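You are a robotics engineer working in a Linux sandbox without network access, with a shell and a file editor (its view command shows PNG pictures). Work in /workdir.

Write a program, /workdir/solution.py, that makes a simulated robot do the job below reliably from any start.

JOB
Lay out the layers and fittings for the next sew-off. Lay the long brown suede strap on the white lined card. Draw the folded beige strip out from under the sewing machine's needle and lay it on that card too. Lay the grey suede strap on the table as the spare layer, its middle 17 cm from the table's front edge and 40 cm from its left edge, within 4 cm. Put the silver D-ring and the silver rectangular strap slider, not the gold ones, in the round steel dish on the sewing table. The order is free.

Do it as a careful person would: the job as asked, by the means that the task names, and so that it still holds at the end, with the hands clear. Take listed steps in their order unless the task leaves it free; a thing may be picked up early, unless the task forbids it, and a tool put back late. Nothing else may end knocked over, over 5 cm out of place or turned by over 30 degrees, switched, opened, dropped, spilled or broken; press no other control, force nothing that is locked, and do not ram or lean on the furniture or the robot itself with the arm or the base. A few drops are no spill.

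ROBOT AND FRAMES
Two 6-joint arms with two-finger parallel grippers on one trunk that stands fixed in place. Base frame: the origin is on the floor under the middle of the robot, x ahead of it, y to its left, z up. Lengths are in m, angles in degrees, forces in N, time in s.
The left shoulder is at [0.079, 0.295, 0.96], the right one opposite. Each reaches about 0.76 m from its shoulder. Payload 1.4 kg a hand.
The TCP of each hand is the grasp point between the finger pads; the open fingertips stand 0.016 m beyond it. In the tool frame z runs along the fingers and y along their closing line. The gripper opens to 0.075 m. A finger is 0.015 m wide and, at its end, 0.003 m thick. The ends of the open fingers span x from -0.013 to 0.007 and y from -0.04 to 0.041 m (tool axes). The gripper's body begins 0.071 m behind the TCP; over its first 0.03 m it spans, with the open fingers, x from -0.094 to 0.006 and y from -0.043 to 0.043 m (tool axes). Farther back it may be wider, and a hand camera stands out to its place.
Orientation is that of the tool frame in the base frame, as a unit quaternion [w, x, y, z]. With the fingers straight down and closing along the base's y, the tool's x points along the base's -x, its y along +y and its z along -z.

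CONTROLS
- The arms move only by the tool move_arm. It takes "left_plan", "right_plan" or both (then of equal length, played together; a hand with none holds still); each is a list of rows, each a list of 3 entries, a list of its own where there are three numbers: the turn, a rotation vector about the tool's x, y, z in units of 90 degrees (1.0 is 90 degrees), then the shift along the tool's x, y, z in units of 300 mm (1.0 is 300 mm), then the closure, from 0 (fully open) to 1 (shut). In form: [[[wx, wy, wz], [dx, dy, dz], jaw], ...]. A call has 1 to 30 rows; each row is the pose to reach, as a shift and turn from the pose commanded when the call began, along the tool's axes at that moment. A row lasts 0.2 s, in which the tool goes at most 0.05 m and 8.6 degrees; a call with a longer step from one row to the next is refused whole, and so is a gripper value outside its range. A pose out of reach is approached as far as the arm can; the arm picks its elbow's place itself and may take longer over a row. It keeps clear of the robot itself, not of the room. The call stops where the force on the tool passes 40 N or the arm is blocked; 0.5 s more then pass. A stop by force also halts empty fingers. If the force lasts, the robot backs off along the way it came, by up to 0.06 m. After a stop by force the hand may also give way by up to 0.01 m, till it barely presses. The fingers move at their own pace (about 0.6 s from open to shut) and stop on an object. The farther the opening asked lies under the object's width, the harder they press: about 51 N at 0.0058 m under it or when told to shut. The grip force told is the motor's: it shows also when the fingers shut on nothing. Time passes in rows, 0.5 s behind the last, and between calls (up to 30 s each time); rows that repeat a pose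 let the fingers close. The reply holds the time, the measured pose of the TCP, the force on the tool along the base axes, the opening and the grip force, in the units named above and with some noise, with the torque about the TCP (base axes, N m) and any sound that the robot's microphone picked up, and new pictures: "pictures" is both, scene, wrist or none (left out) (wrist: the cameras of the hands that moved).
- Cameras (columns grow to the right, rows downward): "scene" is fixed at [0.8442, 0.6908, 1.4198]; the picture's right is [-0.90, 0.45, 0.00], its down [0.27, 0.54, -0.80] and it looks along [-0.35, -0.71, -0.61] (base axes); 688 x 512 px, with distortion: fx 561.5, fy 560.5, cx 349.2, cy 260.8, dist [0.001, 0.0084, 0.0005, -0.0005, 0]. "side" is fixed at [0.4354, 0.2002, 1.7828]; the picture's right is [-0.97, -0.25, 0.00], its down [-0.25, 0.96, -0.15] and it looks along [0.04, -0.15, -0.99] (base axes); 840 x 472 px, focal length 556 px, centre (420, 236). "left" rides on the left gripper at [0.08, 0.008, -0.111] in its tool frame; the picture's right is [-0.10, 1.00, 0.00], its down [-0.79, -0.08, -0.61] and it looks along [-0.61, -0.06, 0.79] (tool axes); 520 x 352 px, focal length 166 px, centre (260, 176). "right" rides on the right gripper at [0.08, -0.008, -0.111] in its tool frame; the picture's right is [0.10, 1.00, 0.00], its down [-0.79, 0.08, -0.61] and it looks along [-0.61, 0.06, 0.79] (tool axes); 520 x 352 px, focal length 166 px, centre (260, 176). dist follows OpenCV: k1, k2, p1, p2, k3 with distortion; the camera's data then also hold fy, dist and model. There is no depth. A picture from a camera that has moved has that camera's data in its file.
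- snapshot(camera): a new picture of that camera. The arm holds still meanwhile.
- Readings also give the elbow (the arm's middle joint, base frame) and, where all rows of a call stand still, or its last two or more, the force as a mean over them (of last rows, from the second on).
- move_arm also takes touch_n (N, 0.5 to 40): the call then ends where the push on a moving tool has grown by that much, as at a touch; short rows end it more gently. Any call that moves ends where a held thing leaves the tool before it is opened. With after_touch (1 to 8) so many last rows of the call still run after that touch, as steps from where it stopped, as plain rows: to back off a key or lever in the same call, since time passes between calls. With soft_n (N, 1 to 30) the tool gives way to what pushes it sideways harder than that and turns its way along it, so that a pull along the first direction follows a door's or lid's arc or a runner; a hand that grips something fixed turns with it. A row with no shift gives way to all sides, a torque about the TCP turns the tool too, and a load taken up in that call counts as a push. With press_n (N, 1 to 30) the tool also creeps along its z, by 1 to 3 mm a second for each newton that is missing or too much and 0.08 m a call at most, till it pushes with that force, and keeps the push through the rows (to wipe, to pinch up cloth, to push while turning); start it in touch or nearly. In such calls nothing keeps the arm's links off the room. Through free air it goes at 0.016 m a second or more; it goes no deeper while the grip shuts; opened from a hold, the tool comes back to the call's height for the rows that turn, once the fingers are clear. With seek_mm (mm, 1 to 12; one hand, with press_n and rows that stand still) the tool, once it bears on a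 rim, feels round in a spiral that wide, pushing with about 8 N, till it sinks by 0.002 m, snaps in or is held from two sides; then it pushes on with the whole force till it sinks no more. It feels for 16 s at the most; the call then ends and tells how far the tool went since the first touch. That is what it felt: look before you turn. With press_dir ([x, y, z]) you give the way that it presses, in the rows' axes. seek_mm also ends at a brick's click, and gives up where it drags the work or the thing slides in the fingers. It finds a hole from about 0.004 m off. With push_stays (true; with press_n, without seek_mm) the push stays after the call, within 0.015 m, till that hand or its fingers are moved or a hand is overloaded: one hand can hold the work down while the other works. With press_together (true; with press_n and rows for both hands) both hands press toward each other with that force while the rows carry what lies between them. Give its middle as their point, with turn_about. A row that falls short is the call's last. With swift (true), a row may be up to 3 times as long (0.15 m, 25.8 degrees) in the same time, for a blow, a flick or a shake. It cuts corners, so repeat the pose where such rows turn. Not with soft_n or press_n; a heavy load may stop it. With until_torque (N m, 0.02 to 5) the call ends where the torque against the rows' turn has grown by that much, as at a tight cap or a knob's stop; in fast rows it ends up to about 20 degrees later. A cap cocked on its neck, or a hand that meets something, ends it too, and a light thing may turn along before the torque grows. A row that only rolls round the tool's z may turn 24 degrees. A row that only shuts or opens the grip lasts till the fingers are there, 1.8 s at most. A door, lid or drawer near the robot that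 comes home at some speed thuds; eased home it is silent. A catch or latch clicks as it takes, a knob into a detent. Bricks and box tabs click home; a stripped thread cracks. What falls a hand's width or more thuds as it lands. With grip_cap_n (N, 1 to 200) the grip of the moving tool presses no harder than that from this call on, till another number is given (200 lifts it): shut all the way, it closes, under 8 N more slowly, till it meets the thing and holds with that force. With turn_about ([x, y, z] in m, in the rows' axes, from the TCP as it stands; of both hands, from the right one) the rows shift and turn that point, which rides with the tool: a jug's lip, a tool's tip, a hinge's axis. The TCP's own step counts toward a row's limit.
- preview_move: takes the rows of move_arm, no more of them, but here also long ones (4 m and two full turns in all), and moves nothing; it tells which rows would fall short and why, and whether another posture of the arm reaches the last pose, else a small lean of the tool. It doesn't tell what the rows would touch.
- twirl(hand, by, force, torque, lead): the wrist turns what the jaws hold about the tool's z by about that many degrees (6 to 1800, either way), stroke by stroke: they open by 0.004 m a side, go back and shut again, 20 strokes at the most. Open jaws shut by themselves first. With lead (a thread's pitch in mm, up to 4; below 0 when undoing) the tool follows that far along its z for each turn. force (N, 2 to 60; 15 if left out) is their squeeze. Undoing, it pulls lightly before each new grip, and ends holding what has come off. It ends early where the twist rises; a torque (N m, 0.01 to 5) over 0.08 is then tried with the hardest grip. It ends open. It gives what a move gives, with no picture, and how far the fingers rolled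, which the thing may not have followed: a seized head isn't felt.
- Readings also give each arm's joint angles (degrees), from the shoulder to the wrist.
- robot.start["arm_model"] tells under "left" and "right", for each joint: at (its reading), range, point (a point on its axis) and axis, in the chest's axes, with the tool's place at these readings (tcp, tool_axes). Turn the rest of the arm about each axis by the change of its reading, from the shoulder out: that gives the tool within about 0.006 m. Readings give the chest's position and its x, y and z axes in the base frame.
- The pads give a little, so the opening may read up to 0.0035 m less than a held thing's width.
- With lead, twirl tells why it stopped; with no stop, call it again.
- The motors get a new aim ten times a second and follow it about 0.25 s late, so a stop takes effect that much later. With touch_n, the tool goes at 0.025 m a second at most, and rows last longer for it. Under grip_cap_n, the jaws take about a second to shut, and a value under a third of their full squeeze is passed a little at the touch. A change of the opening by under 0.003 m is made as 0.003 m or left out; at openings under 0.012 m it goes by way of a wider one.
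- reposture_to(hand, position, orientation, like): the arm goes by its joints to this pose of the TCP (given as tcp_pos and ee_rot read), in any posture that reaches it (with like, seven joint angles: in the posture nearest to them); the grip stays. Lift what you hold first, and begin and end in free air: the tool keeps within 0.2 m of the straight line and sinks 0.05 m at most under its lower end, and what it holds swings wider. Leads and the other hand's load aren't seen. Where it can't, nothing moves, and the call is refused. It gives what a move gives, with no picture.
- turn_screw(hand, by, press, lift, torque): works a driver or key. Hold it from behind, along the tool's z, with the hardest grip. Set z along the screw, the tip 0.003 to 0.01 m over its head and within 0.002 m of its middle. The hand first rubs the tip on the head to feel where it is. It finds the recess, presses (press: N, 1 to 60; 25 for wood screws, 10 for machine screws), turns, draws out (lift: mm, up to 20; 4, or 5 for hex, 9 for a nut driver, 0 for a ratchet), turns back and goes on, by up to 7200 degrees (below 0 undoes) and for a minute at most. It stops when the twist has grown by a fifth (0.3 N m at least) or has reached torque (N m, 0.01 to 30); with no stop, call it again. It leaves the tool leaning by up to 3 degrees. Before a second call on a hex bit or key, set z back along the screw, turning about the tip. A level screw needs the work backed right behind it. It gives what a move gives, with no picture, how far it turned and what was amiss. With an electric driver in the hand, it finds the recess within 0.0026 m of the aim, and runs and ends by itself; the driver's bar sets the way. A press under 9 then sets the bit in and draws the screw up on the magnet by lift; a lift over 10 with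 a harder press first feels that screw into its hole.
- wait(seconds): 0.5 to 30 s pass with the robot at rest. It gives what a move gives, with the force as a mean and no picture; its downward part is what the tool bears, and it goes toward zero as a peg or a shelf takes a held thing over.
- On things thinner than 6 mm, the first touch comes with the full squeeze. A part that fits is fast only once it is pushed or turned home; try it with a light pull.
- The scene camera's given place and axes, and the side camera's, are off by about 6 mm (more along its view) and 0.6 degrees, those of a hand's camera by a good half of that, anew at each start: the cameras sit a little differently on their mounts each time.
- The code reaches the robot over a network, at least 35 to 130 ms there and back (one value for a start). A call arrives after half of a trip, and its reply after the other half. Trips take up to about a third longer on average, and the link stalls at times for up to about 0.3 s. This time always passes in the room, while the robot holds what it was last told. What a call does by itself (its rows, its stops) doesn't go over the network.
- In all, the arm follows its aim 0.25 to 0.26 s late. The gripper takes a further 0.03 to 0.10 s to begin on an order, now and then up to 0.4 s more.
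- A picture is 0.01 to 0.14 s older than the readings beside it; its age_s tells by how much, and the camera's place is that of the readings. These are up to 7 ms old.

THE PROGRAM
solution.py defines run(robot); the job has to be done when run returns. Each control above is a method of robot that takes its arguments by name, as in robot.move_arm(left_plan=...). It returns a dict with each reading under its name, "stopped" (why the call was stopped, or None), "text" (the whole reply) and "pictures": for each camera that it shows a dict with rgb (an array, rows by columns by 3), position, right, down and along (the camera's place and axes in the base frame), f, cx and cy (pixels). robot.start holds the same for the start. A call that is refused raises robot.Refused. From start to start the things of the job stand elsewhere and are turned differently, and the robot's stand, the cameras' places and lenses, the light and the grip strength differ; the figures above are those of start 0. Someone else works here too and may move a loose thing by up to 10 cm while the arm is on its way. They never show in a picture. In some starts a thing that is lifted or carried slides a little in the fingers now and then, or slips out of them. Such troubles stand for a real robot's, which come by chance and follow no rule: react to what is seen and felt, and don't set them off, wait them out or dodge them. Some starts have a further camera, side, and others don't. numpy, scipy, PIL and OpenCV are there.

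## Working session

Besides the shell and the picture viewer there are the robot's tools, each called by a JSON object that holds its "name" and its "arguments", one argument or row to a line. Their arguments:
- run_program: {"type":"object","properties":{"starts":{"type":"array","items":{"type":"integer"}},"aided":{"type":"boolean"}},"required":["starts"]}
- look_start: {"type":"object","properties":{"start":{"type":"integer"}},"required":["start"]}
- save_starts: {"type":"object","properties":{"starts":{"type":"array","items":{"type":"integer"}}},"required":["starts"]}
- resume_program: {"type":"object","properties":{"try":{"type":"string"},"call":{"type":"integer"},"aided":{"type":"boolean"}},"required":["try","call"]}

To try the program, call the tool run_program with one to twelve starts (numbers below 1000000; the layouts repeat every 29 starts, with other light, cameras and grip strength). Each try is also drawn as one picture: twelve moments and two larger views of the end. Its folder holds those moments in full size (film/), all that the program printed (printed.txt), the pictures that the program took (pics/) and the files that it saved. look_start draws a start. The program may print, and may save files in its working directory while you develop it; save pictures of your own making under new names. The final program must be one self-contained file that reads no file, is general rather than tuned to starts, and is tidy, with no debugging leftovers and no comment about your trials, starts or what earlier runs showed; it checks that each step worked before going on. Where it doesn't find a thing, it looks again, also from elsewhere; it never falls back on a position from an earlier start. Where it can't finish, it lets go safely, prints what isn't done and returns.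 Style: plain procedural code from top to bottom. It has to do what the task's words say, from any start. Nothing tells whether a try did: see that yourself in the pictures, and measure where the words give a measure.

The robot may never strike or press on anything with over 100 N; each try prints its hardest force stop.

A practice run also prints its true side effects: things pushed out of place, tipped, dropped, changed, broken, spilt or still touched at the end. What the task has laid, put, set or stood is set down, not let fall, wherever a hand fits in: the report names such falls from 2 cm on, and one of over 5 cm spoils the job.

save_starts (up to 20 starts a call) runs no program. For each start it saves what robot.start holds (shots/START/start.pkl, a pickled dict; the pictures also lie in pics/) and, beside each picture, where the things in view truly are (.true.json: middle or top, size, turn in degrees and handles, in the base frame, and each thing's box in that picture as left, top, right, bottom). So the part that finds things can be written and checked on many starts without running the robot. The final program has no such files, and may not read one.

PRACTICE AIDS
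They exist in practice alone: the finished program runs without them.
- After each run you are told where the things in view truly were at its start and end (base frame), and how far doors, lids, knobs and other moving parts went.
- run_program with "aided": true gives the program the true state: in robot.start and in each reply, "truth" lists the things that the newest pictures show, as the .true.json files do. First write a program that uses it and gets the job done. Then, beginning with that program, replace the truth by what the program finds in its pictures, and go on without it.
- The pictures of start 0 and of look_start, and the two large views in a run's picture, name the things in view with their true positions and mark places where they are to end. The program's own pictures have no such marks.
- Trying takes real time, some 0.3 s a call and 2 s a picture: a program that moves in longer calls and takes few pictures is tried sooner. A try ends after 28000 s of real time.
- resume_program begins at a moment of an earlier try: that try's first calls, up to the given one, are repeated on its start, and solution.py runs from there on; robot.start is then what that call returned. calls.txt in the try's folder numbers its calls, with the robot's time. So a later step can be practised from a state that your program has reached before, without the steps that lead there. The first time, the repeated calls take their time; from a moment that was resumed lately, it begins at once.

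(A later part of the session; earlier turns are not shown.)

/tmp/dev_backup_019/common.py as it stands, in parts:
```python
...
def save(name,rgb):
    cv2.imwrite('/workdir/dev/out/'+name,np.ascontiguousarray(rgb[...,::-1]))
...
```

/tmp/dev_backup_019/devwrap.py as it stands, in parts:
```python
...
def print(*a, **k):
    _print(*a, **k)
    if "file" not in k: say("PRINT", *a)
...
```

```bash
cd /workdir/dev; cat p1_base.py p4_move.py
```

```text
"""Lay out the suede layers and the silver fittings on the sewing table.

The hand cameras first survey the table, which also shows how far each hand truly is from its
readings. Each thing is then looked at from close by, pinched, carried low, set down and checked.
Lengths are in m and angles in radians; a "place" is (x, y, yaw) in the base frame.
"""
import cv2
import numpy as np
from scipy.spatial import KDTree
from scipy.spatial.transform import Rotation, Slerp

DEG = np.pi / 180
UP = np.array([0.0, 0.0, 1.0])
HANDS = ("left", "right")

# The table and the things on it. Table axes start at its front left corner, x going back, y left.
TABLE_Z = 0.76
TABLE_SIZE = (0.85, 1.52)
SPARE_SPOT = (0.17, -0.40)
BED_Z = TABLE_Z + 0.061
DISH_RADIUS, DISH_HEIGHT, DISH_FLOOR = 0.075, 0.042, 0.014
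CARD, BROWN, GREY, STRIP = "card", "brown strap", "grey strap", "beige strip"
RING, SLIDER, DISH, TABLE = "D-ring", "strap slider", "dish", "table"
FITTINGS = (RING, SLIDER)
DESTINATION = {RING: DISH, SLIDER: DISH, BROWN: CARD, GREY: TABLE, STRIP: CARD}
COVERS = {CARD: (BROWN, STRIP), BROWN: (STRIP,)}
SIZE = {CARD: (0.127, 0.076), BROWN: (0.150, 0.045), GREY: (0.150, 0.045), STRIP: (0.126, 0.038),
        RING: (0.031, 0.025), SLIDER: (0.036, 0.031), DISH: (0.150, 0.150)}
RING_WAIST = (0, -0.003)  # where the D-ring is widest
TOP = {CARD: 0.001, BROWN: 0.002, GREY: 0.002, STRIP: 0.014, RING: 0.002, SLIDER: 0.002, DISH: DISH_HEIGHT, TABLE: 0}

# The sewing machine's bed, head, tension dial and pillar, as boxes (low and high corner) in the axes of
# the strip's near end: x runs along the strip to the needle, z is the height above the floor.
MACHINE = "machine"
MACHINE_BOXES = np.array([[[-0.027, -0.295, 0.76], [0.17, 0.085, BED_Z]], [[0.036, -0.295, 0.875], [0.13, 0.04, 1.15]],
                          [[0.012, -0.055, 0.908], [0.05, -0.021, 0.944]], [[0.002, -0.36, 0.76], [0.13, -0.075, 1.1]]])

# The strip is taken in two steps. Held by its fold, it is slid along the bed till it is clear of the needle;
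# then it is pinched on its flat part and lifted off. Each step has the distances from the strip's end that
# will do, the best tilt and opening of the hand, and its path (how far toward the table's front, how far up).
DRAW = {"depths": np.arange(0, 0.015, 0.002), "tilt": 62 * DEG, "gap": 0.062,
        "path": ((0.035, 0.016), (0.095, 0.016), (0.070, 0.004))}
LIFT = {"depths": (0.026, 0.030, 0.034), "tilt": 44 * DEG, "gap": 0.075, "path": ((0.02, 0.025), (0.085, 0.031))}

# Brightness, blueness and redness, as logarithms of the ratio to the table top's.
COLOUR = {CARD: (0.10, 0.30, -0.07), BROWN: (-0.78, -0.41, 0.33), GREY: (-0.29, 0.09, -0.015),
          TABLE: (0.7, -0.15, 0.02)}
COLOUR_WEIGHT = np.array([0.6, 2.5, 4.0], np.float32)
SHADOW_PROOF = np.array([[0.35, -0.37, 0], [0, 2.5, 0], [0, 0, 4.0]], np.float32)

LEAST_SCORE = {CARD: 0.3, BROWN: 0.4, GREY: 0.35, STRIP: 0.35, RING: 0.6, SLIDER: 0.6, DISH: 0.55, MACHINE: 0.35}
LEAST_SCORE_IN_DISH = {"expected": 0.42, "unexpected": 0.54}

# Each hand's survey: a spot's distance from the front edge and from the arm's foot toward the other arm,
# the camera's distance from it, and the hand's heading toward the other arm and its tilt, in degrees.
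SURVEY = [(0.10, -0.15, 0.34, -20, 0), (0.12, 0.0, 0.23, 50, 0), (0.10, 0.14, 0.22, -45, 0), (0.12, 0.30, 0.32, 20, 0),
          (0.30, 0.22, 0.36, 10, 20)]

# The shelf that carries the arms (middle, half size), and the hand in tool axes.
SHELF = np.array([[0.028, 0.0, 0.83], [0.128, 0.43, 0.032]])
CAMERA = np.array([0.08, 0.0, -0.111])
TIP_CORNERS = np.array([[0.0055, -0.0395, 0.016], [0.0055, 0.0395, 0.016]])
TIP = np.array([0.0, 0.0, 0.016])
WRIST = np.array([-0.044, 0.0, -0.183])
FULL_GAP, EMPTY_GAP = 0.075, 0.0003
FULL_SQUEEZE, FOLD_SQUEEZE = 200, 6  # in N; the strip's fold is held without crushing it, or it may catch on a finger
TILTS = np.arange(-25, 46, 5) * DEG
PARKED = np.radians([-35, 8, 88, 78, 90, 0])
STEADY_BEND = 35 * DEG  # with a straighter elbow the arm sways and misjudges forces
JOINTS = [0, 1, 3, 4, 5, 6]
FINGER_BALLS = np.array([[-0.003, 0.003, 0.008, 0.009], [-0.007, 0.008, -0.012, 0.015], [-0.015, 0.012, -0.035, 0.021],
                         [-0.005, 0.02, -0.057, 0.018], [-0.042, 0.02, -0.058, 0.02], [-0.08, 0.02, -0.058, 0.018]])
HAND_BALLS = np.array([[-0.015, 0.022, -0.083, 0.026], [-0.073, 0.022, -0.083, 0.026], [-0.044, 0.005, -0.125, 0.034],
                       [0.03, 0.005, -0.125, 0.022], [0.082, 0.012, -0.122, 0.022]])


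# ---------------------------------------------------------------- geometry

def turn(vector):
    return Rotation.from_rotvec(vector).as_matrix()


def turn_vector(matrix):
    return Rotation.from_matrix(matrix).as_rotvec()


def wrap(angle, period=2 * np.pi):
    return (angle + period / 2) % period - period / 2


def axes_of(place):
    return np.array([[np.cos(place[2]), np.sin(place[2])], [-np.sin(place[2]), np.cos(place[2])]])


def to_local(place, xy):
    return (np.asarray(xy)[..., :2] - place[:2]) @ axes_of(place).T


def to_base(place, xy):
    return np.asarray(xy) @ axes_of(place) + place[:2]


def at_height(xy, z):
    xy = np.asarray(xy)[..., :2]
    return np.concatenate([xy, np.broadcast_to(z, xy.shape[:-1])[..., None]], -1)


def box_distance(local, half):
    """Signed distance of points from a box that is centred on the origin."""
    over = np.abs(local) - half
    return np.linalg.norm(np.maximum(over, 0), axis=-1) + np.minimum(over.max(-1), 0)


def inside_table(table, xy):
    """How far points lie inside the table's outline."""
    half = np.array(TABLE_SIZE) / 2
    return -box_distance(to_local(table, xy) - half * [1, -1], half)


def footprint_distance(world, name, xy):
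    """Signed distance of points from a thing's outline."""
    local = to_local(world[name], xy)
    return np.linalg.norm(local, axis=-1) - DISH_RADIUS if name == DISH else box_distance(local, np.array(SIZE[name]) / 2)


# ---------------------------------------------------------------- the arms' kinematics

def read_arm(start, hand):
    """The arm's model in the base frame, with its errors still unknown."""
    model, chest = start["arm_model"][hand], np.array(start["chest position"])
    axes = np.array(model["axis"])[JOINTS]
    return {"at": np.radians(model["at"])[JOINTS], "range": np.radians(model["range"])[JOINTS],
            "point": np.array(model["point"])[JOINTS] + chest,
            "axis": axes / np.linalg.norm(axes, axis=1, keepdims=True),
            "tcp": model["tcp"] + chest, "tool": turn(turn_vector(np.transpose(model["tool_axes"]))),
            "joint error": np.zeros(6), "shift": np.zeros(3), "mount error": np.zeros(3)}


def forward(arm, joints, true=True):
    """TCP, tool axes, joint places and joint axes at rows of joint readings: truly, or as read."""
    change = np.atleast_2d(joints) - arm["at"] + true * arm["joint error"]
    rotation = np.tile(np.eye(3), (len(change), 1, 1))
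    shift = np.tile(true * arm["shift"], (len(change), 1))
    points, axes = [], []
    for j in range(6):
        points.append(rotation @ arm["point"][j] + shift)
        axes.append(rotation @ arm["axis"][j])
        rotation = rotation @ turn(change[:, j, None] * arm["axis"][j])
        shift = points[-1] - rotation @ arm["point"][j]
    return rotation @ arm["tcp"] + shift, rotation @ arm["tool"], np.stack(points, 1), np.stack(axes, 1)


def inverse(arm, tips, tools, joints=None, bend=0.0):
    """Joint readings that truly bring the fingertips to these poses, and whether each is reached.

    Where a joint comes to its end, or the elbow to this least bend, the hand's direction gives way before its place does.
    """
    tools = np.reshape(tools, (-1, 3, 3))
    if joints is None:
        wrists = tips + tools @ WRIST - arm["point"][0]
        joints = np.tile(np.radians([0, 40, 75, 45, 90, 0]), (len(tools), 1))
        joints[:, 0] = np.arctan2(wrists[:, 1], wrists[:, 0]) * arm["axis"][0, 2]
    low, high = arm["range"].T + np.radians([[3, 3, 16, 4, 8, 4], [-3, -3, -12, -4, -8, -4]])
    low[2] = max(low[2], bend)
    for _ in range(25):
        tcp, tool, points, axes = forward(arm, joints)
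        reached = tcp + tool @ TIP
        miss = np.c_[tips - reached, 0.05 * turn_vector(tools @ tool.transpose(0, 2, 1))]
        jacobian = np.concatenate([np.cross(axes, reached[:, None] - points), 0.05 * axes], 2)
        for _ in range(2):
            step = np.linalg.solve(jacobian @ jacobian.transpose(0, 2, 1) + 1e-4 * np.eye(6), jacobian @ miss[..., None])[..., 0]
            jacobian[(joints <= low) & (step < 0) | (joints >= high) & (step > 0)] = 0
        joints = np.clip(joints + step / np.maximum(1, 2 * np.abs(step).max(1, keepdims=True)), low, high)
    return joints, np.linalg.norm(miss, axis=1) < 0.0004


def hand_axes(heading, tilt, lean=0.0):
    """Tool axes: fingers down and closing across the heading, then tilted ahead and leant sideways."""
    angles = np.stack(np.broadcast_arrays(heading, lean, -np.asarray(tilt)), -1)
    return Rotation.from_euler("ZXY", angles).as_matrix() @ np.diag([-1.0, 1.0, -1.0])


def body_spheres(arm, joints, gap=FULL_GAP, load=()):
    """Centres and radii of balls that cover the load, hand, forearm and upper arm at rows of joint readings."""
    tcp, tool, points, axes = forward(arm, joints)
    half = np.vstack([FINGER_BALLS + [0, gap / 2, 0, 0], HAND_BALLS])
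    balls = np.vstack([*load, half, half * [1, -1, 1, 1]])
    hand = tcp[:, None] + balls[:, :3] @ tool.transpose(0, 2, 1)
    wrist = points[:, 4, None] + axes[:, 4, None] * arm["axis"][0, 2] * np.array([[0.03], [-0.02]])
    share = np.linspace(0, 1, 6)[:, None]
    links = [points[:, j, None] * share + points[:, j + 1, None] * (1 - share) for j in (2, 1)]
    return np.concatenate([hand, wrist, *links], 1), np.concatenate([balls[:, 3], [0.04] * 2, [0.045] * 12])


# ---------------------------------------------------------------- planning poses and paths

def room_around(world, centres, radii):
    """The least distance of each pose's balls from the table, the shelf, the dish and the machine."""
    eased = centres + 0.015 * UP * (radii < 0.016)[:, None]
    distances = [np.maximum(eased[..., 2] - TABLE_Z, -inside_table(world[TABLE], centres)),
                 box_distance(centres - SHELF[0], SHELF[1])]
    if DISH in world:
        radius = np.linalg.norm(centres[..., :2] - world[DISH][:2], axis=-1)
        distances.append(np.hypot(radius - DISH_RADIUS + 0.002, np.maximum(centres[..., 2] - TABLE_Z - DISH_HEIGHT, 0)))
    if MACHINE in world:
        local = at_height(to_local(world[MACHINE], centres), 0)
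        for (low, high), heights in zip(MACHINE_BOXES, (eased, centres, centres, centres)):
            distances.append(box_distance(local + heights * UP - (low + high) / 2, (high - low) / 2))
    else:
        distances.append(np.maximum(0.3 - to_local(world[TABLE], centres)[..., 0], centres[..., 2] - 1.15))
    return (np.min(distances, 0) - radii).min(-1)


def pose_costs(world, hand, tips, tools, gap=FULL_GAP, margin=0.013):
    """How awkward each pose is: near the joints' limits or near something; infinite if it can't be taken."""
    arm = world["arms"][hand]
    joints, reached = inverse(arm, tips, tools)
    centres, radii = body_spheres(arm, joints, gap)
    own = np.linalg.norm(centres[:, :-14, None] - centres[:, None, -6:], axis=-1) - radii[:-14, None] - radii[-6:]
    room = np.minimum(room_around(world, centres, radii), own.min((1, 2)))
    slack = np.minimum(joints - arm["range"][:, 0], arm["range"][:, 1] - joints) - np.radians([0, 0, 15, 0, 10, 0])
    costs = np.maximum(1 - slack / np.radians([15, 15, 22, 15, 15, 15]), 0).sum(1)
    costs += 12 * np.maximum(STEADY_BEND - joints[:, 2], 0)
    costs += 100 * np.maximum(margin - room, 0) + 200 * np.maximum(0.003 - room, 0)
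    return np.where(reached & (room > -0.001), costs, np.inf)


def grid_of(*values):
    return [axis.ravel() for axis in np.meshgrid(*values, indexing="ij")]


def plan_look(world, hand, spot, distance, heading, tilt):
    """Cost and pose for seeing a spot ahead of the fingertips and past the shelf, as near to this heading and tilt as can be."""
    swings, tilts = grid_of(np.arange(-120, 121, 15) * DEG, np.arange(-20, 51, 10) * DEG)
    tools = hand_axes(heading + swings, tilts)
    sights = tools @ (distance * np.array([-0.29, 0, 0.957]))
    tips = spot - sights - tools @ (CAMERA - TIP)
    passing = spot + sights * (SHELF[:, 2].sum() - spot[2]) / sights[:, 2:]
    costs = pose_costs(world, hand, tips, tools, margin=0.035) + np.abs(swings) + 2 * np.abs(tilts - tilt)
    costs += 40 * np.maximum(0.07 - box_distance(passing - SHELF[0], SHELF[1]), 0)
    best = costs.argmin()
    return costs[best], tips[best], tools[best]


def plan_path(world, hand, goal, height):
    """Rows of joints on the way to the goal: straight and at this height, but bent up and back round what is in the way."""
    arm, start, share = world["arms"][hand], joints_of(world, hand), np.linspace(0, 1, 41)[:, None]
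    joints = start + share * (goal - start)
    tcps, tools = forward(arm, joints)[:2]
    swept, foot = tcps + tools @ TIP, arm["point"][0, :2]
    tips = swept[0] + share * (swept[-1] - swept[0])
    radius = np.linalg.norm(tips[:, :2] - foot, axis=1, keepdims=True)
    tips[:, :2] = foot + (tips[:, :2] - foot) * np.maximum(1, min(radius[0, 0], radius[-1, 0], 0.33) / radius)
    tips[:, 2] = np.maximum(tips[:, 2], TABLE_Z + height)
    centres, radii = body_spheres(arm, joints, gap_of(world, hand), world["load"])
    margin = np.minimum(0.016, np.min(room_around(world, centres[[0, -1]], radii) - 0.001 + 0.1 * np.c_[share, 1 - share], 1))
    amounts, detours = np.arange(0, 0.2, 0.005), []
    for way in (UP, np.append(-axes_of(world[TABLE])[0], 0.7)):
        clear = room_around(world, centres + (tips - swept)[:, None] + amounts[:, None, None, None] * way, radii) > margin
        needed = (amounts[clear.argmax(0)] - np.maximum(np.linalg.norm(tips[:, None] - tips, axis=-1) - 0.015, 0)).max(1)
        if clear.any(0).all():
            detours.append(needed[:, None] * way)
    if not detours:
        raise RuntimeError("there is no clear path for the %s hand" % hand)
    detour = min(detours, key=lambda shifts: np.abs(shifts * [2, 2, 1]).max())
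    say("  detour", detour[np.abs(detour).sum(1).argmax()].round(3)) if np.abs(detour).max() > 0.04 else 0
    return np.vstack([start, inverse(arm, tips + detour, tools, joints, min(start[2], goal[2], STEADY_BEND))[0], goal])


# ---------------------------------------------------------------- moving

def tip_pose(arm, joints):
    """Where the fingertips truly are at these joint readings, and the tool's axes."""
    (tcp,), (tool,) = forward(arm, joints)[:2]
    return tcp + tool @ TIP, tool


def pose_of(world, hand):
    return tip_pose(world["arms"][hand], joints_of(world, hand))


def send(world, hand, rows, **options):
    """Play rows on one hand; tells whether it got through all of them.

    If it didn't, its command is set to the pose that it comes to rest in.
    """
    robot = world["robot"]
    reading = world["reading"] = robot.move_arm(**{hand + "_plan": rows}, **options)
    if not reading["stopped"] and "out of reach" not in reading["text"]:
        return True
    say("SHORT", [line for line in reading["text"].split("\n") if "out of reach" in line])
    wait(world, 2.0)
    rest, world["command"][hand] = world["reading"], joints_of(world, hand)
    world["reading"] = robot.reposture_to(hand=hand, position=rest[hand + "_tcp_pos"], orientation=rest[hand + "_ee_rot"],
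                                          like=rest[hand + "_joint angles"])
    if reading["stopped"]:
        raise RuntimeError("the %s hand was stopped (%s)" % (hand, reading["stopped"]))
    return False


def follow(world, hand, path, step):
    """Lead the arm's command through rows of joint readings, easing in and out; tells whether it got through.

    A row goes one step at most, and less where the elbow is nearly straight.
    """
    path = np.vstack([world["command"][hand], path])
    tcps, tools = forward(world["arms"][hand], path, False)[:2]
    turns = np.linalg.norm(turn_vector(tools[1:] @ tools[:-1].transpose(0, 2, 1)), axis=1)
    bends = np.abs(np.diff(np.log(np.maximum(path[:, 2] / DEG - 10, 5))))
    lengths = np.max([np.linalg.norm(np.diff(tcps, axis=0), axis=1) / step, turns / min(8 * DEG, 6 * step), bends / 0.12], 0)
    progress = np.append(0, np.cumsum(lengths + 1e-6))
    stops = np.linspace(0, progress[-1], int(np.ceil(progress[-1] / 19)) + 1)
    for first, last in zip(stops, stops[1:]):
        phases = np.linspace(0, np.pi, int(np.ceil((last - first) * np.pi / 2)) + 1)
        marks = np.minimum(first + (last - first) * (1 - np.cos(phases)) / 2, last)
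        places = np.transpose([np.interp(marks, progress, column) for column in tcps.T])
        axes = Slerp(progress, Rotation.from_matrix(tools))(marks).as_matrix()
        spins, shifts = turn_vector(axes[0].T @ axes[1:]) / (90 * DEG), (places[1:] - places[0]) @ axes[0] / 0.3
        if not send(world, hand, [[spin, shift, world["jaw"][hand]] for spin, shift in zip(spins.tolist(), shifts.tolist())]):
            return False
    world["command"][hand] = path[-1]
    return True


def joints_for(world, hand, tip, tool):
    (joints,), _ = inverse(world["arms"][hand], tip, tool)
    if np.linalg.norm(tip_pose(world["arms"][hand], joints)[0] - tip) > 0.01:
        raise RuntimeError("the %s hand can't reach its pose" % hand)
    return joints


def slide(world, hand, tip, tool, step=0.015):
    """Command a straight move to a pose, which ends any pressing."""
    follow(world, hand, joints_for(world, hand, tip, tool), step)


def nudge(world, hand, tip, tool):
    """Add to the command what the soft joints fall short of a pose by, as far as their ranges allow."""
    arm, command = world["arms"][hand], world["command"][hand]
    (now, axes), (aim, aim_axes) = pose_of(world, hand), tip_pose(arm, command)
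    joints, _ = inverse(arm, aim + tip - now, tool @ axes.T @ aim_axes, command[None], min(command[2], STEADY_BEND))
    follow(world, hand, joints, 0.015)


def settle(world, hand, tip, tool, within):
    for _ in range(4):
        now, axes = pose_of(world, hand)
        if np.linalg.norm(tip - now) < within and np.linalg.norm(turn_vector(tool @ axes.T)) < 8 * within:
            return
        nudge(world, hand, tip, tool)
    if np.linalg.norm(tip - pose_of(world, hand)[0]) > within + 0.01:
        raise RuntimeError("the %s hand doesn't get to its pose" % hand)


def go_to(world, hand, joints, height, step):
    if not any(follow(world, hand, plan_path(world, hand, joints, height), step) for _ in range(3)):
        raise RuntimeError("the %s arm doesn't get through" % hand)


def travel(world, hand, tip, tool, height=0.06, within=0.02):
    """Go to a pose by a clear path, with the other arm out of the way."""
    other, joints = HANDS[hand == "left"], joints_for(world, hand, tip, tool)
    if not world["parked"][other]:
        park(world, other)
    world["parked"][hand] = False
    go_to(world, hand, joints, height, 0.025 if world["load"] else 0.045)
    settle(world, hand, *tip_pose(world["arms"][hand], joints), within)


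def park(world, hand):
    """Fold the arm away to its own side, well above the table."""
    go_to(world, hand, PARKED, 0.06, 0.048)
    world["parked"][hand] = True


def park_both(world):
    for hand in HANDS:
        if not world["parked"][hand]:
            attempt(park, world, hand)


def set_gap(world, hand, gap, squeeze=FULL_SQUEEZE):
    """Open or shut the fingers."""
    jaw = float(np.clip(1 - gap / FULL_GAP, 0, 1))
    if jaw != world["jaw"][hand]:
        world["jaw"][hand] = jaw
        send(world, hand, [[[0, 0, 0], [0, 0, 0], jaw]] * 2, grip_cap_n=squeeze)


def gap_of(world, hand):
    return world["reading"][hand + "_finger_gap"]


def touch_down(world, hand, tip, tool, below, above):
    """Sink to a pose in small steps till the hand stops following, within so much below and above the pose."""
    stalls, height = 0, pose_of(world, hand)[0][2] - tip[2]
    for _ in range(25):
        nudge(world, hand, tip + (height - 0.005) * UP, tool)
        before, height = height, pose_of(world, hand)[0][2] - tip[2]
        lag = tip[2] + height - tip_pose(world["arms"][hand], world["command"][hand])[0][2]
        stalls = stalls + 1 if before - height < 0.0012 and lag > 0.004 else 0
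        if height < -below or lag > 0.04 or height < above and stalls >= (1 if height < 0.002 else 2):
            break
    say("touch", (pose_of(world, hand)[0] - tip).round(4), stalls, round(lag, 3))
    return height


def ease_up(world, hand, tool, rise):
    """Stop pressing, and make sure that the hand has risen this little."""
    tip = pose_of(world, hand)[0] + rise * UP
    slide(world, hand, tip, tool)
    for _ in range(4):
        if pose_of(world, hand)[0][2] < tip[2] - 0.002:
            nudge(world, hand, tip, tool)


def back_off(world, hand, distance):
    """Draw the hand back along its fingers, or straight up where the arm can't do that."""
    tip, tool = pose_of(world, hand)
    for away in (tip - distance * tool[:, 2], tip + distance * UP, tip + distance / 3 * UP):
        if np.isfinite(pose_costs(world, hand, away[None], tool[None], gap_of(world, hand))[0]):
            slide(world, hand, away, tool)
            return settle(world, hand, away, tool, 0.02)


def wait(world, seconds):
    world["reading"] = world["robot"].wait(seconds=seconds)


def take_picture(world, camera):
    """A new picture; a hand is first given time to stop swinging."""
    if camera in HANDS:
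        wait(world, 1.0)
    return develop(world, camera, world["robot"].snapshot(camera=camera)["pictures"][camera])
```

```bash
cd /workdir/dev; cat p5_plan.py; cat build.sh; cat devwrap.py; cat resume.py; cat final.py
```

```text
# ---------------------------------------------------------------- choosing how to pinch and where to lay

def things_besides(world, name):
    return [other for other in SIZE if other != name and other in world]


def free_room(world, name, middles, yaw):
    """How far a thing would lie from other things and from the table's edge, with its middle at each spot."""
    grid = np.stack(np.meshgrid(np.linspace(-0.5, 0.5, 9), [-0.5, 0, 0.5]), -1).reshape(-1, 1, 2)
    points = middles + to_base(np.array([0, 0, yaw]), grid * SIZE[name])
    distances = [footprint_distance(world, other, points) for other in things_besides(world, name)]
    return np.min([inside_table(world[TABLE], points), *distances], (0, 1))


def goal_of(world, name):
    """Where a thing is to lie: its place, the height there, and how much its direction matters.

    The strip and the brown strap lie along the card, each on its own half, with their edges overlapping.
    """
    table = world[TABLE]
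    if name in FITTINGS:
        place = np.append(world[DISH][:2] + (0.022 if name == RING else -0.022) * axes_of(table)[1], 0)
        return {"place": place, "z": TABLE_Z + DISH_FLOOR, "aligned": 0}
    if name == GREY:
        shifts = np.transpose(grid_of(*[np.arange(-3, 4) * 0.006] * 2))
        middles = to_base(table, SPARE_SPOT + shifts)
        merits = np.minimum(free_room(world, GREY, middles, table[2]), 0.012) - 0.5 * np.linalg.norm(shifts, axis=1)
        return {"place": np.append(middles[merits.argmax()], table[2]), "z": TABLE_Z, "aligned": 1}
    other = to_local(world[CARD], world.get(STRIP if name == BROWN else BROWN, table))[1]
    across = -np.copysign(np.clip(0.030 - abs(other), 0.011, 0.016) if name == STRIP else 0.015, other)
    return {"place": np.append(to_base(world[CARD], (0, across)), world[CARD][2]), "z": TABLE_Z + TOP[CARD], "aligned": 4}


def choice(choices, costs):
    return {key: values[costs.argmin()] for key, values in dict(choices, cost=costs).items()}


def swings_to(world, hand, tools):
    return np.linalg.norm(turn_vector(tools @ pose_of(world, hand)[1].T), axis=1)


def pinch_choices(world, hand, name):
    """Ways to pinch a thing that lies on the table: a fitting by its sides, a layer across its width."""
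    place, fitting = world[name], name in FITTINGS
    if fitting:
        turns, skews, offsets, tilts = grid_of(np.arange(4) * 90 * DEG, np.arange(-30, 31, 15) * DEG, [0.0], TILTS)
    else:
        turns, skews, offsets, tilts = grid_of([0, np.pi], np.arange(-15, 16, 15) * DEG, np.arange(-2, 3) * 0.02, TILTS)
    tools = hand_axes(place[2] + turns + skews, tilts)
    tips = at_height(to_base(place, np.c_[offsets, 0 * offsets] + (RING_WAIST if name == RING else 0)), TABLE_Z)
    widths = np.abs(np.c_[np.sin(turns + skews), np.cos(turns + skews)]) @ (SIZE[name] if fitting else (0.015, SIZE[name][1]))
    gaps = np.minimum(widths + 0.022, FULL_GAP)
    costs = pose_costs(world, hand, tips, tools, gaps.mean()) + 0.05 * swings_to(world, hand, tools)
    costs += 2.5 * np.abs(skews) + 20 * np.abs(offsets) + 2 * (tilts - 5 * DEG) ** 2
    swept = tips[:, :2] + (np.linspace(-0.5, 0.5, 9)[:, None] * (gaps + 0.006))[..., None] * tools[:, :2, 1]
    costs += 100 * np.maximum(0.008 - inside_table(world[TABLE], swept).min(0), 0)
    for other in things_besides(world, name):
        room = footprint_distance(world, other, swept).min(0)
        if other == DISH:
            costs[room < 0.004] = np.inf
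        else:
            costs += np.clip(0.016 - room, 0, 0.02) * (60 if other == CARD else 150)
    return {"cost": costs, "tip": tips, "tool": tools, "tilt": tilts, "gap": gaps, "offset": offsets * np.cos(turns)}


def path_of(world, step):
    """The hand's shifts from where it pinches the strip in this step."""
    return [np.append(-drawn * axes_of(world[MACHINE])[0], lifted) for drawn, lifted in step["path"]]


def bed_choices(world, hand, step):
    """Ways to pinch the strip on the machine's bed, with the hand tilted so far that it clears the machine's head."""
    skews, tilts, depths = grid_of(np.arange(-40, 41, 5) * DEG, step["tilt"] + np.arange(-10, 17, 2) * DEG, step["depths"])
    tips = at_height(to_base(world["strip end"], np.c_[depths, 0 * depths]), world["bed level"] - 0.008 * (step is LIFT))
    tools = hand_axes(world[MACHINE][2] + skews, tilts)
    shallow = depths.max() - depths + SIZE[STRIP][1] / 2 * np.abs(np.sin(skews))
    costs = 1.5 * np.abs(skews) + (100 * shallow) ** 2 + 2 * np.abs(tilts - step["tilt"])
    costs += pose_costs(world, hand, tips, tools, step["gap"])
    costs += 0.3 * sum(pose_costs(world, hand, tips + shift, tools, 0.04) for shift in path_of(world, step))
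    if BROWN in world:  # the hand's camera passes low over the table, and may drag the strap off the card
        cameras = tips + tools @ (HAND_BALLS[-1, :3] - TIP) + np.array([0 * UP, *path_of(world, step)])[:, None]
        apart = np.hypot(np.maximum(footprint_distance(world, BROWN, cameras), 0), cameras[..., 2] - TABLE_Z)
        costs += 150 * np.maximum(0.044 - apart, 0).max(0)
    gaps, offsets = np.full(len(tips), step["gap"]), depths - SIZE[STRIP][0] / 2
    return {"cost": costs, "tip": tips, "tool": tools, "tilt": tilts, "gap": gaps, "offset": offsets}


def lay_choices(world, hand, goal, offset):
    """Ways to lay a thing that is held so far ahead of its middle."""
    turns, tilts, leans = grid_of(np.arange(0, 360, 10) * DEG, TILTS, np.array([-12, 0, 12]) * DEG)
    headings = goal["place"][2] + turns
    tools = hand_axes(headings, tilts, leans)
    tips = at_height(goal["place"][:2] + offset * np.c_[np.cos(headings), np.sin(headings)], goal["z"])
    costs = pose_costs(world, hand, tips, tools, 0.03) + 4 * np.abs(leans) + goal["aligned"] * np.abs(np.sin(turns))
    return {"cost": costs, "tip": tips, "tool": tools, "tilt": tilts, "heading": headings}


def plan_lay(world, hand, goal, pinch):
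    """The best way to lay what this pinch holds, keeping it as level as it lay."""
    lays = lay_choices(world, hand, goal, pinch["offset"])
    return choice(lays, lays["cost"] + 3 * np.abs(lays["tilt"] - pinch["tilt"]) + 0.1 * swings_to(world, hand, lays["tool"]))


def plan_pinch(world, name, hands=HANDS, step=None):
    """The best hand and pinch, on the table or for a step on the machine's bed.

    A pinch that can't go on to the thing's goal, or a hand that has failed at it, is taken only for want of a better one.
    """
    plans = []
    for hand in hands:
        pinches = bed_choices(world, hand, step) if step else pinch_choices(world, hand, name)
        lays = lay_choices(world, hand, goal_of(world, name), -0.02 if step else 0.0)
        tipped = (step is not DRAW) * np.abs(lays["tilt"] - pinches["tilt"][:, None])
        costs = pinches["cost"] + np.minimum((lays["cost"] + 3 * tipped).min(1), 8)
        costs += 0.2 * world["parked"][hand] + 0.6 * world["mishaps"].count((name, hand))
        plans.append(dict(choice(pinches, costs), hand=hand))
    pinch = min(plans, key=lambda plan: plan["cost"])
    say("pinch", name, pinch["hand"], "cost %.1f tilt %d offset %.3f" % (pinch["cost"], pinch["tilt"] / DEG, pinch["offset"]))
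    if not np.isfinite(pinch["cost"]):
        raise RuntimeError("no hand can get at the %s" % name)
    return pinch


def plan_stopover(world, hand, name, pinch):
    """A way to lay a held thing on a free spot of the table, as near to both arms as can be."""
    middles = to_base(world[TABLE], np.transpose(grid_of(np.arange(0.06, 0.21, 0.02), np.arange(-1.3, -0.1, 0.03))))
    middles = middles[free_room(world, name, middles, world[TABLE][2]) > 0.025]
    far = np.max([np.linalg.norm(middles - arm["point"][0, :2], axis=1) for arm in world["arms"].values()], 0)
    for middle in middles[far.argsort()[::3]]:
        lay = plan_lay(world, hand, {"place": np.append(middle, world[TABLE][2]), "z": TABLE_Z, "aligned": 4}, pinch)
        if lay["cost"] < 3:
            return lay
    raise RuntimeError("there is no free spot for the %s" % name)


#!/bin/bash
cd /workdir/dev
cat p1_base.py p2_see.py p3_cal.py p4_move.py p5_plan.py p6_job.py "$@" devwrap.py > ../solution.py
python3 -m py_compile ../solution.py


# ======== development only
import pickle, time, traceback
DEV = {"log": [], "t0": time.time()}
np.set_printoptions(suppress=True, linewidth=200, precision=4)
def say(*a):
    print(len(DEV["log"]), *a, file=open("say.txt", "a"))
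class _Spy:
    def __init__(self, robot):
        self._r = robot; self.start = robot.start; self.Refused = robot.Refused
        DEV["log"].append(("start", {}, robot.start, None))
    def __getattr__(self, name):
        def call(**k):
            r = getattr(self._r, name)(**k)
            w = DEV.get("world", {})
            snap = pickle.loads(pickle.dumps({a: b for a, b in w.items() if a not in ("robot", "reading", "pictures")})) if name == "snapshot" or r.get("stopped") else None
            DEV["log"].append((name, k, r, snap))
            if r.get("stopped") and "as much as was asked" not in r["stopped"]: say("STOP", r["stopped"][:200])
            return r
        return call
_run = run
_print = print
def print(*a, **k):
    _print(*a, **k)
    if "file" not in k: say("PRINT", *a)
def run(robot):
    try:
        _run(_Spy(robot))
    except Exception:
        say(traceback.format_exc()); _print(traceback.format_exc()[-400:])
    finally:
        say("cpu", round(time.process_time()), "real", round(time.time() - DEV["t0"]))
        pickle.dump(DEV["log"], open("log.pkl", "wb"))


def resumed(robot, run, call):
    """dev: the world as it was at a snapshot call of an earlier try"""
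    import pickle, glob
    L = pickle.load(open(glob.glob("/workdir/runs/" + run + "*")[0] + "/log.pkl", "rb"))
    world = L[call][3]; world["robot"] = robot; DEV["world"] = world
    world["reading"] = [l[2] for l in L[:call] if "left_tcp_pos" in l[2]][-1]
    return world
def tell(world, *cams):
    for c in cams:
        r = world["robot"].snapshot(camera=c)
    for t in r.get("truth", []):
        if t["name"] in ("folded suede strip",): say("TRUTH", t["centre"], "corners", t["corners"], "top", t["top_z"], "tip", pose_of(world, world.get("h", "right"))[0], gap_of(world, world.get("h", "right")))
# builds the clean program: python3 final.py [out]
import re,sys,ast
src=''.join(open('/workdir/dev/'+f).read() for f in ('p1_base.py','p2_see.py','p3_cal.py','p4_move.py','p5_plan.py','p6_job.py'))
src=''.join(l for l in src.splitlines(True) if not re.match(r'\s*(say\(|DEV[\[.])',l)).rstrip()+'\n'
out=sys.argv[1] if sys.argv[1:] else '/workdir/solution.py'
open(out,'w').write(src); tree=ast.parse(src)
loads=[n.id for n in ast.walk(tree) if isinstance(n,ast.Name) and isinstance(n.ctx,ast.Load)]
top=set()
for n in tree.body:
    names=[n.name] if isinstance(n,ast.FunctionDef) else [a.asname or a.name for a in n.names] if isinstance(n,(ast.Import,ast.ImportFrom)) else [m.id for m in ast.walk(n) if isinstance(m,ast.Name) and isinstance(m.ctx,ast.Store)]
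    top|=set(names)
    for x in names:
        if x not in loads and x!='run': print('unused',x)
import builtins
for f in tree.body:
    if isinstance(f,ast.FunctionDef):
        st={m.id for m in ast.walk(f) if isinstance(m,ast.Name) and isinstance(m.ctx,ast.Store)}|{m.arg for m in ast.walk(f) if isinstance(m,ast.arg)}|{m.name for m in ast.walk(f) if isinstance(m,(ast.FunctionDef,ast.ExceptHandler)) and m is not f and m.name}
        ld={m.id for m in ast.walk(f) if isinstance(m,ast.Name) and isinstance(m.ctx,ast.Load)}
        for x in st-ld-{'_'}: print('unused local',f.name,x)
        for x in ld-st-top-set(dir(builtins)): print('UNDEFINED',f.name,x)
        for x in st&top: print('shadows',f.name,x)
L=src.split('\n')
print(len(L),'lines; longest',max(map(len,L)),'; over 130:',sum(len(l)>130 for l in L), '; triple blanks',len(re.findall(r'\n\n\n\n',src)))
```

```bash
cd /workdir; cat > solution.py <<'EOF'
def run(robot):
    r = robot.start
    print({k: r[k] for k in r if k.startswith("left_") and "joint" not in k})
    for c in ("left", "scene", "side"):
        s = robot.snapshot(camera=c)
    print([ (t["name"], t["centre"], t.get("corners")) for t in s.get("truth", []) if t["name"] == "suede strap"])
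    r = robot.move_arm(left_plan=[[[0,0,0],[0,0,0],0.0]]*2)
    print(r["left_finger_gap"], r["text"][-300:])
    for c in ("left", "scene"):
        s = robot.snapshot(camera=c)
EOF
```

```text
(no output)
```

{"name": "resume_program", "arguments": {
  "try": "045_start319",
  "call": 138,
  "aided": true
}}

```text
start 319: the program ran to its end; ended at 234 s after 6 calls; force stops 0; side effects: suede brown is still touched; picture: runs/046_start319/film.png
truly, at the start (base frame, m): suede strap middle [0.5, 0.21, 0.761], its own corners [[0.424, 0.227, 0.763], [0.427, 0.182, 0.761], [0.576, 0.193, 0.761], [0.573, 0.238, 0.763]], 100% lying open; job card middle [0.551, 0.086, 0.76], turned -1.0 degrees; folded suede strip middle [0.752, -0.05, 0.83], its own corners [[0.807, -0.031, 0.859], [0.807, -0.069, 0.859], [0.805, -0.069, 0.861], [0.805, -0.032, 0.861]], 45% lying open; suede strap middle [0.481, 0.399, 0.761], its own corners [[0.408, 0.427, 0.763], [0.404, 0.382, 0.761], [0.553, 0.37, 0.761], [0.557, 0.415, 0.763]], 100% lying open; sewing table front top [0.46, -0.15, 0.76], turned -90.0 degrees; D-ring middle [0.381, -0.021, 0.762], turned 131.0 degrees; fittings dish middle [0.466, -0.144, 0.781], turned 1.0 degrees; strap slider middle [0.467, 0.015, 0.762], turned 148.0 degrees; zigzag slider middle [0.701, -0.15, 1.001], slid to 0.0 (shut 0.0, open 0.036); thread tension dial middle [0.71, -0.088, 0.926], turned to -0.0 degrees (shut 0.0, open 240.0); doubled suede offcut middle [0.673, 0.225, 0.762], its own corners [[0.729, 0.252, 0.761], [0.733, 0.208, 0.761], [0.724, 0.209, 0.762], [0.719, 0.253, 0.762]], 55% lying open; stitch length dial middle [0.702, -0.272, 0.972], turned to 200.0 degrees (shut 0.0, open 250.0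); doubled suede offcut middle [0.678, 0.295, 0.762], its own corners [[0.74, 0.332, 0.761], [0.75, 0.293, 0.761], [0.739, 0.287, 0.762], [0.731, 0.326, 0.762]], 56% lying open; doubled suede offcut middle [0.689, 0.149, 0.762], its own corners [[0.735, 0.198, 0.761], [0.754, 0.161, 0.761], [0.749, 0.155, 0.762], [0.73, 0.193, 0.762]], 55% lying open; reverse button middle [0.705, -0.272, 0.917], slid to -0.0 (shut 0.0, open 0.007); drop feed knob middle [0.693, -0.255, 0.832], turned to 0.0 degrees (shut 0.0, open 90.0)
truly, at the end (base frame, m): suede strap middle [0.533, 0.094, 0.843], its own corners [[0.461, 0.121, 0.832], [0.456, 0.079, 0.846], [0.605, 0.067, 0.85], [0.609, 0.11, 0.838]], 98% lying open; job card middle [0.552, 0.086, 0.76], turned -1.0 degrees; folded suede strip middle [0.752, -0.05, 0.83], its own corners [[0.807, -0.031, 0.859], [0.807, -0.069, 0.859], [0.805, -0.069, 0.861], [0.805, -0.032, 0.861]], 45% lying open; suede strap middle [0.481, 0.399, 0.761], its own corners [[0.408, 0.427, 0.763], [0.404, 0.382, 0.761], [0.553, 0.37, 0.761], [0.557, 0.415, 0.763]], 100% lying open; sewing table front top [0.46, -0.15, 0.76], turned -90.0 degrees; D-ring middle [0.469, -0.12, 0.776], turned 126.0 degrees; fittings dish middle [0.466, -0.144, 0.781], turned 1.0 degrees; strap slider middle [0.467, -0.17, 0.776], turned 149.0 degrees; doubled suede offcut middle [0.689, 0.149, 0.762], its own corners [[0.735, 0.198, 0.761], [0.754, 0.161, 0.761], [0.749, 0.155, 0.762], [0.73, 0.193, 0.762]], 55% lying open; doubled suede offcut middle [0.673, 0.225, 0.762], its own corners [[0.729, 0.252, 0.761], [0.733, 0.208, 0.761], [0.724, 0.209, 0.762], [0.719, 0.253, 0.762]], 55% lying open; slide plate middle [0.749, -0.005, 0.821], slid to 0.0 (shut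 0.0, open 0.05); thread tension dial middle [0.71, -0.088, 0.926], turned to -0.0 degrees (shut 0.0, open 240.0); presser foot middle [0.759, -0.048, 0.863], slid to 0.0114 (shut 0.0, open 0.012); doubled suede offcut middle [0.678, 0.295, 0.762], its own corners [[0.74, 0.332, 0.761], [0.75, 0.293, 0.761], [0.739, 0.287, 0.762], [0.731, 0.326, 0.762]], 56% lying open; presser foot lever middle [0.804, -0.049, 0.933], turned to 81.1 degrees (shut 0.0, open 85.0); zigzag slider middle [0.701, -0.15, 1.001], slid to 0.0 (shut 0.0, open 0.036)
truly, parts that move: zigzag slider slides from 0 (shut) to 36 (open) mm: 0 at the start, 0 to 0 on the way, 0 at the end; thread tension dial turns from 0 (shut) to 240 (open) degrees: -0 at the start, -0 to -0 on the way, -0 at the end; stitch length dial turns from 0 (shut) to 250 (open) degrees: 200 at the start, 200 to 200 on the way, 200 at the end; reverse button slides from 0 (shut) to 7 (open) mm: -0 at the start, -0 to -0 on the way, -0 at the end; drop feed knob turns from 0 (shut) to 90 (open) degrees: 0 at the start, 0 to 0 on the way, 0 at the end; leather clip jaw turns from 0 (shut) to 28 (open) degrees: -0 at the start, -0 to -0 on the way, -0 at the end; slide plate slides from 0 (shut) to 50 (open) mm: 0 at the start, 0 to 0 on the way, 0 at the end; presser foot slides from 0 (shut) to 12 (open) mm: 11.4 at the start, 11.4 to 11.4 on the way, 11.4 at the end
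{'left_tcp_pos': [0.5308, 0.071, 0.8505], 'left_ee_rot': [0.13, -0.006, 0.991, 0.002], 'left_force': [6.0, -2.7, -1.1], 'left_moment': [-0.04, 0.02, -0.03], 'left_finger_gap': 0.0455, 'left_finger_force': 0.1, 'left_elbow': [0.2882, 0.1882, 1.0818]}
[('suede strap', [0.533, 0.08, 0.843], [[0.608, 0.096, 0.838], [0.46, 0.107, 0.832], [0.456, 0.064, 0.846], [0.605, 0.053, 0.849]]), ('suede strap', [0.481, 0.399, 0.761], [[0.557, 0.415, 0.763], [0.408, 0.427, 0.763], [0.404, 0.382, 0.761], [0.553, 0.37, 0.761]])]
0.0746 er_gap: 0.0749
right_finger_force: 0.0
right_joint angles: [-35.0, 8.5, 0.0, 87.8, 78.0, 90.3, 0.1]
right_elbow: [0.108, -0.3339, 1.2211]
left joints allow a turn about the tool's z of: [150.0, -90.0]
chest position: [0.0, -0.0, 0.9602]
chest axes: [[1.0, 0.0, 0.0], [0.0, 1.0, 0.0], [0.0, 0.0, 1.0]]
```

```bash
cd /workdir; cp dev/final_044.py solution.py; cd runs/046_start319; ls pics/*.png; python3 -c "
from PIL import Image
import glob
L=sorted(glob.glob('pics/*_left.png')); S=sorted(glob.glob('pics/*_scene.png'))
print(L,S)
W=Image.new('RGB',(1600,1200))
def put(n,xy,size,crop=None):
    im=Image.open(n).convert('RGB')
    if crop: im=im.crop(crop)
    W.paste(im.resize(size,Image.LANCZOS),xy)
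put(L[-2],(0,0),(800,600),(140,60,380,240))
put(L[-1],(800,0),(800,600),(140,60,380,240))
put(S[-2],(0,600),(800,600),(360,180,520,300))
put(S[-1],(800,600),(800,600),(360,180,520,300))
W.save('/tmp/v.png')"
```

```text
pics/164_left.png
pics/165_scene.png
pics/166_side.png
pics/168_left.png
pics/169_scene.png
['pics/164_left.png', 'pics/168_left.png'] ['pics/165_scene.png', 'pics/169_scene.png']
```

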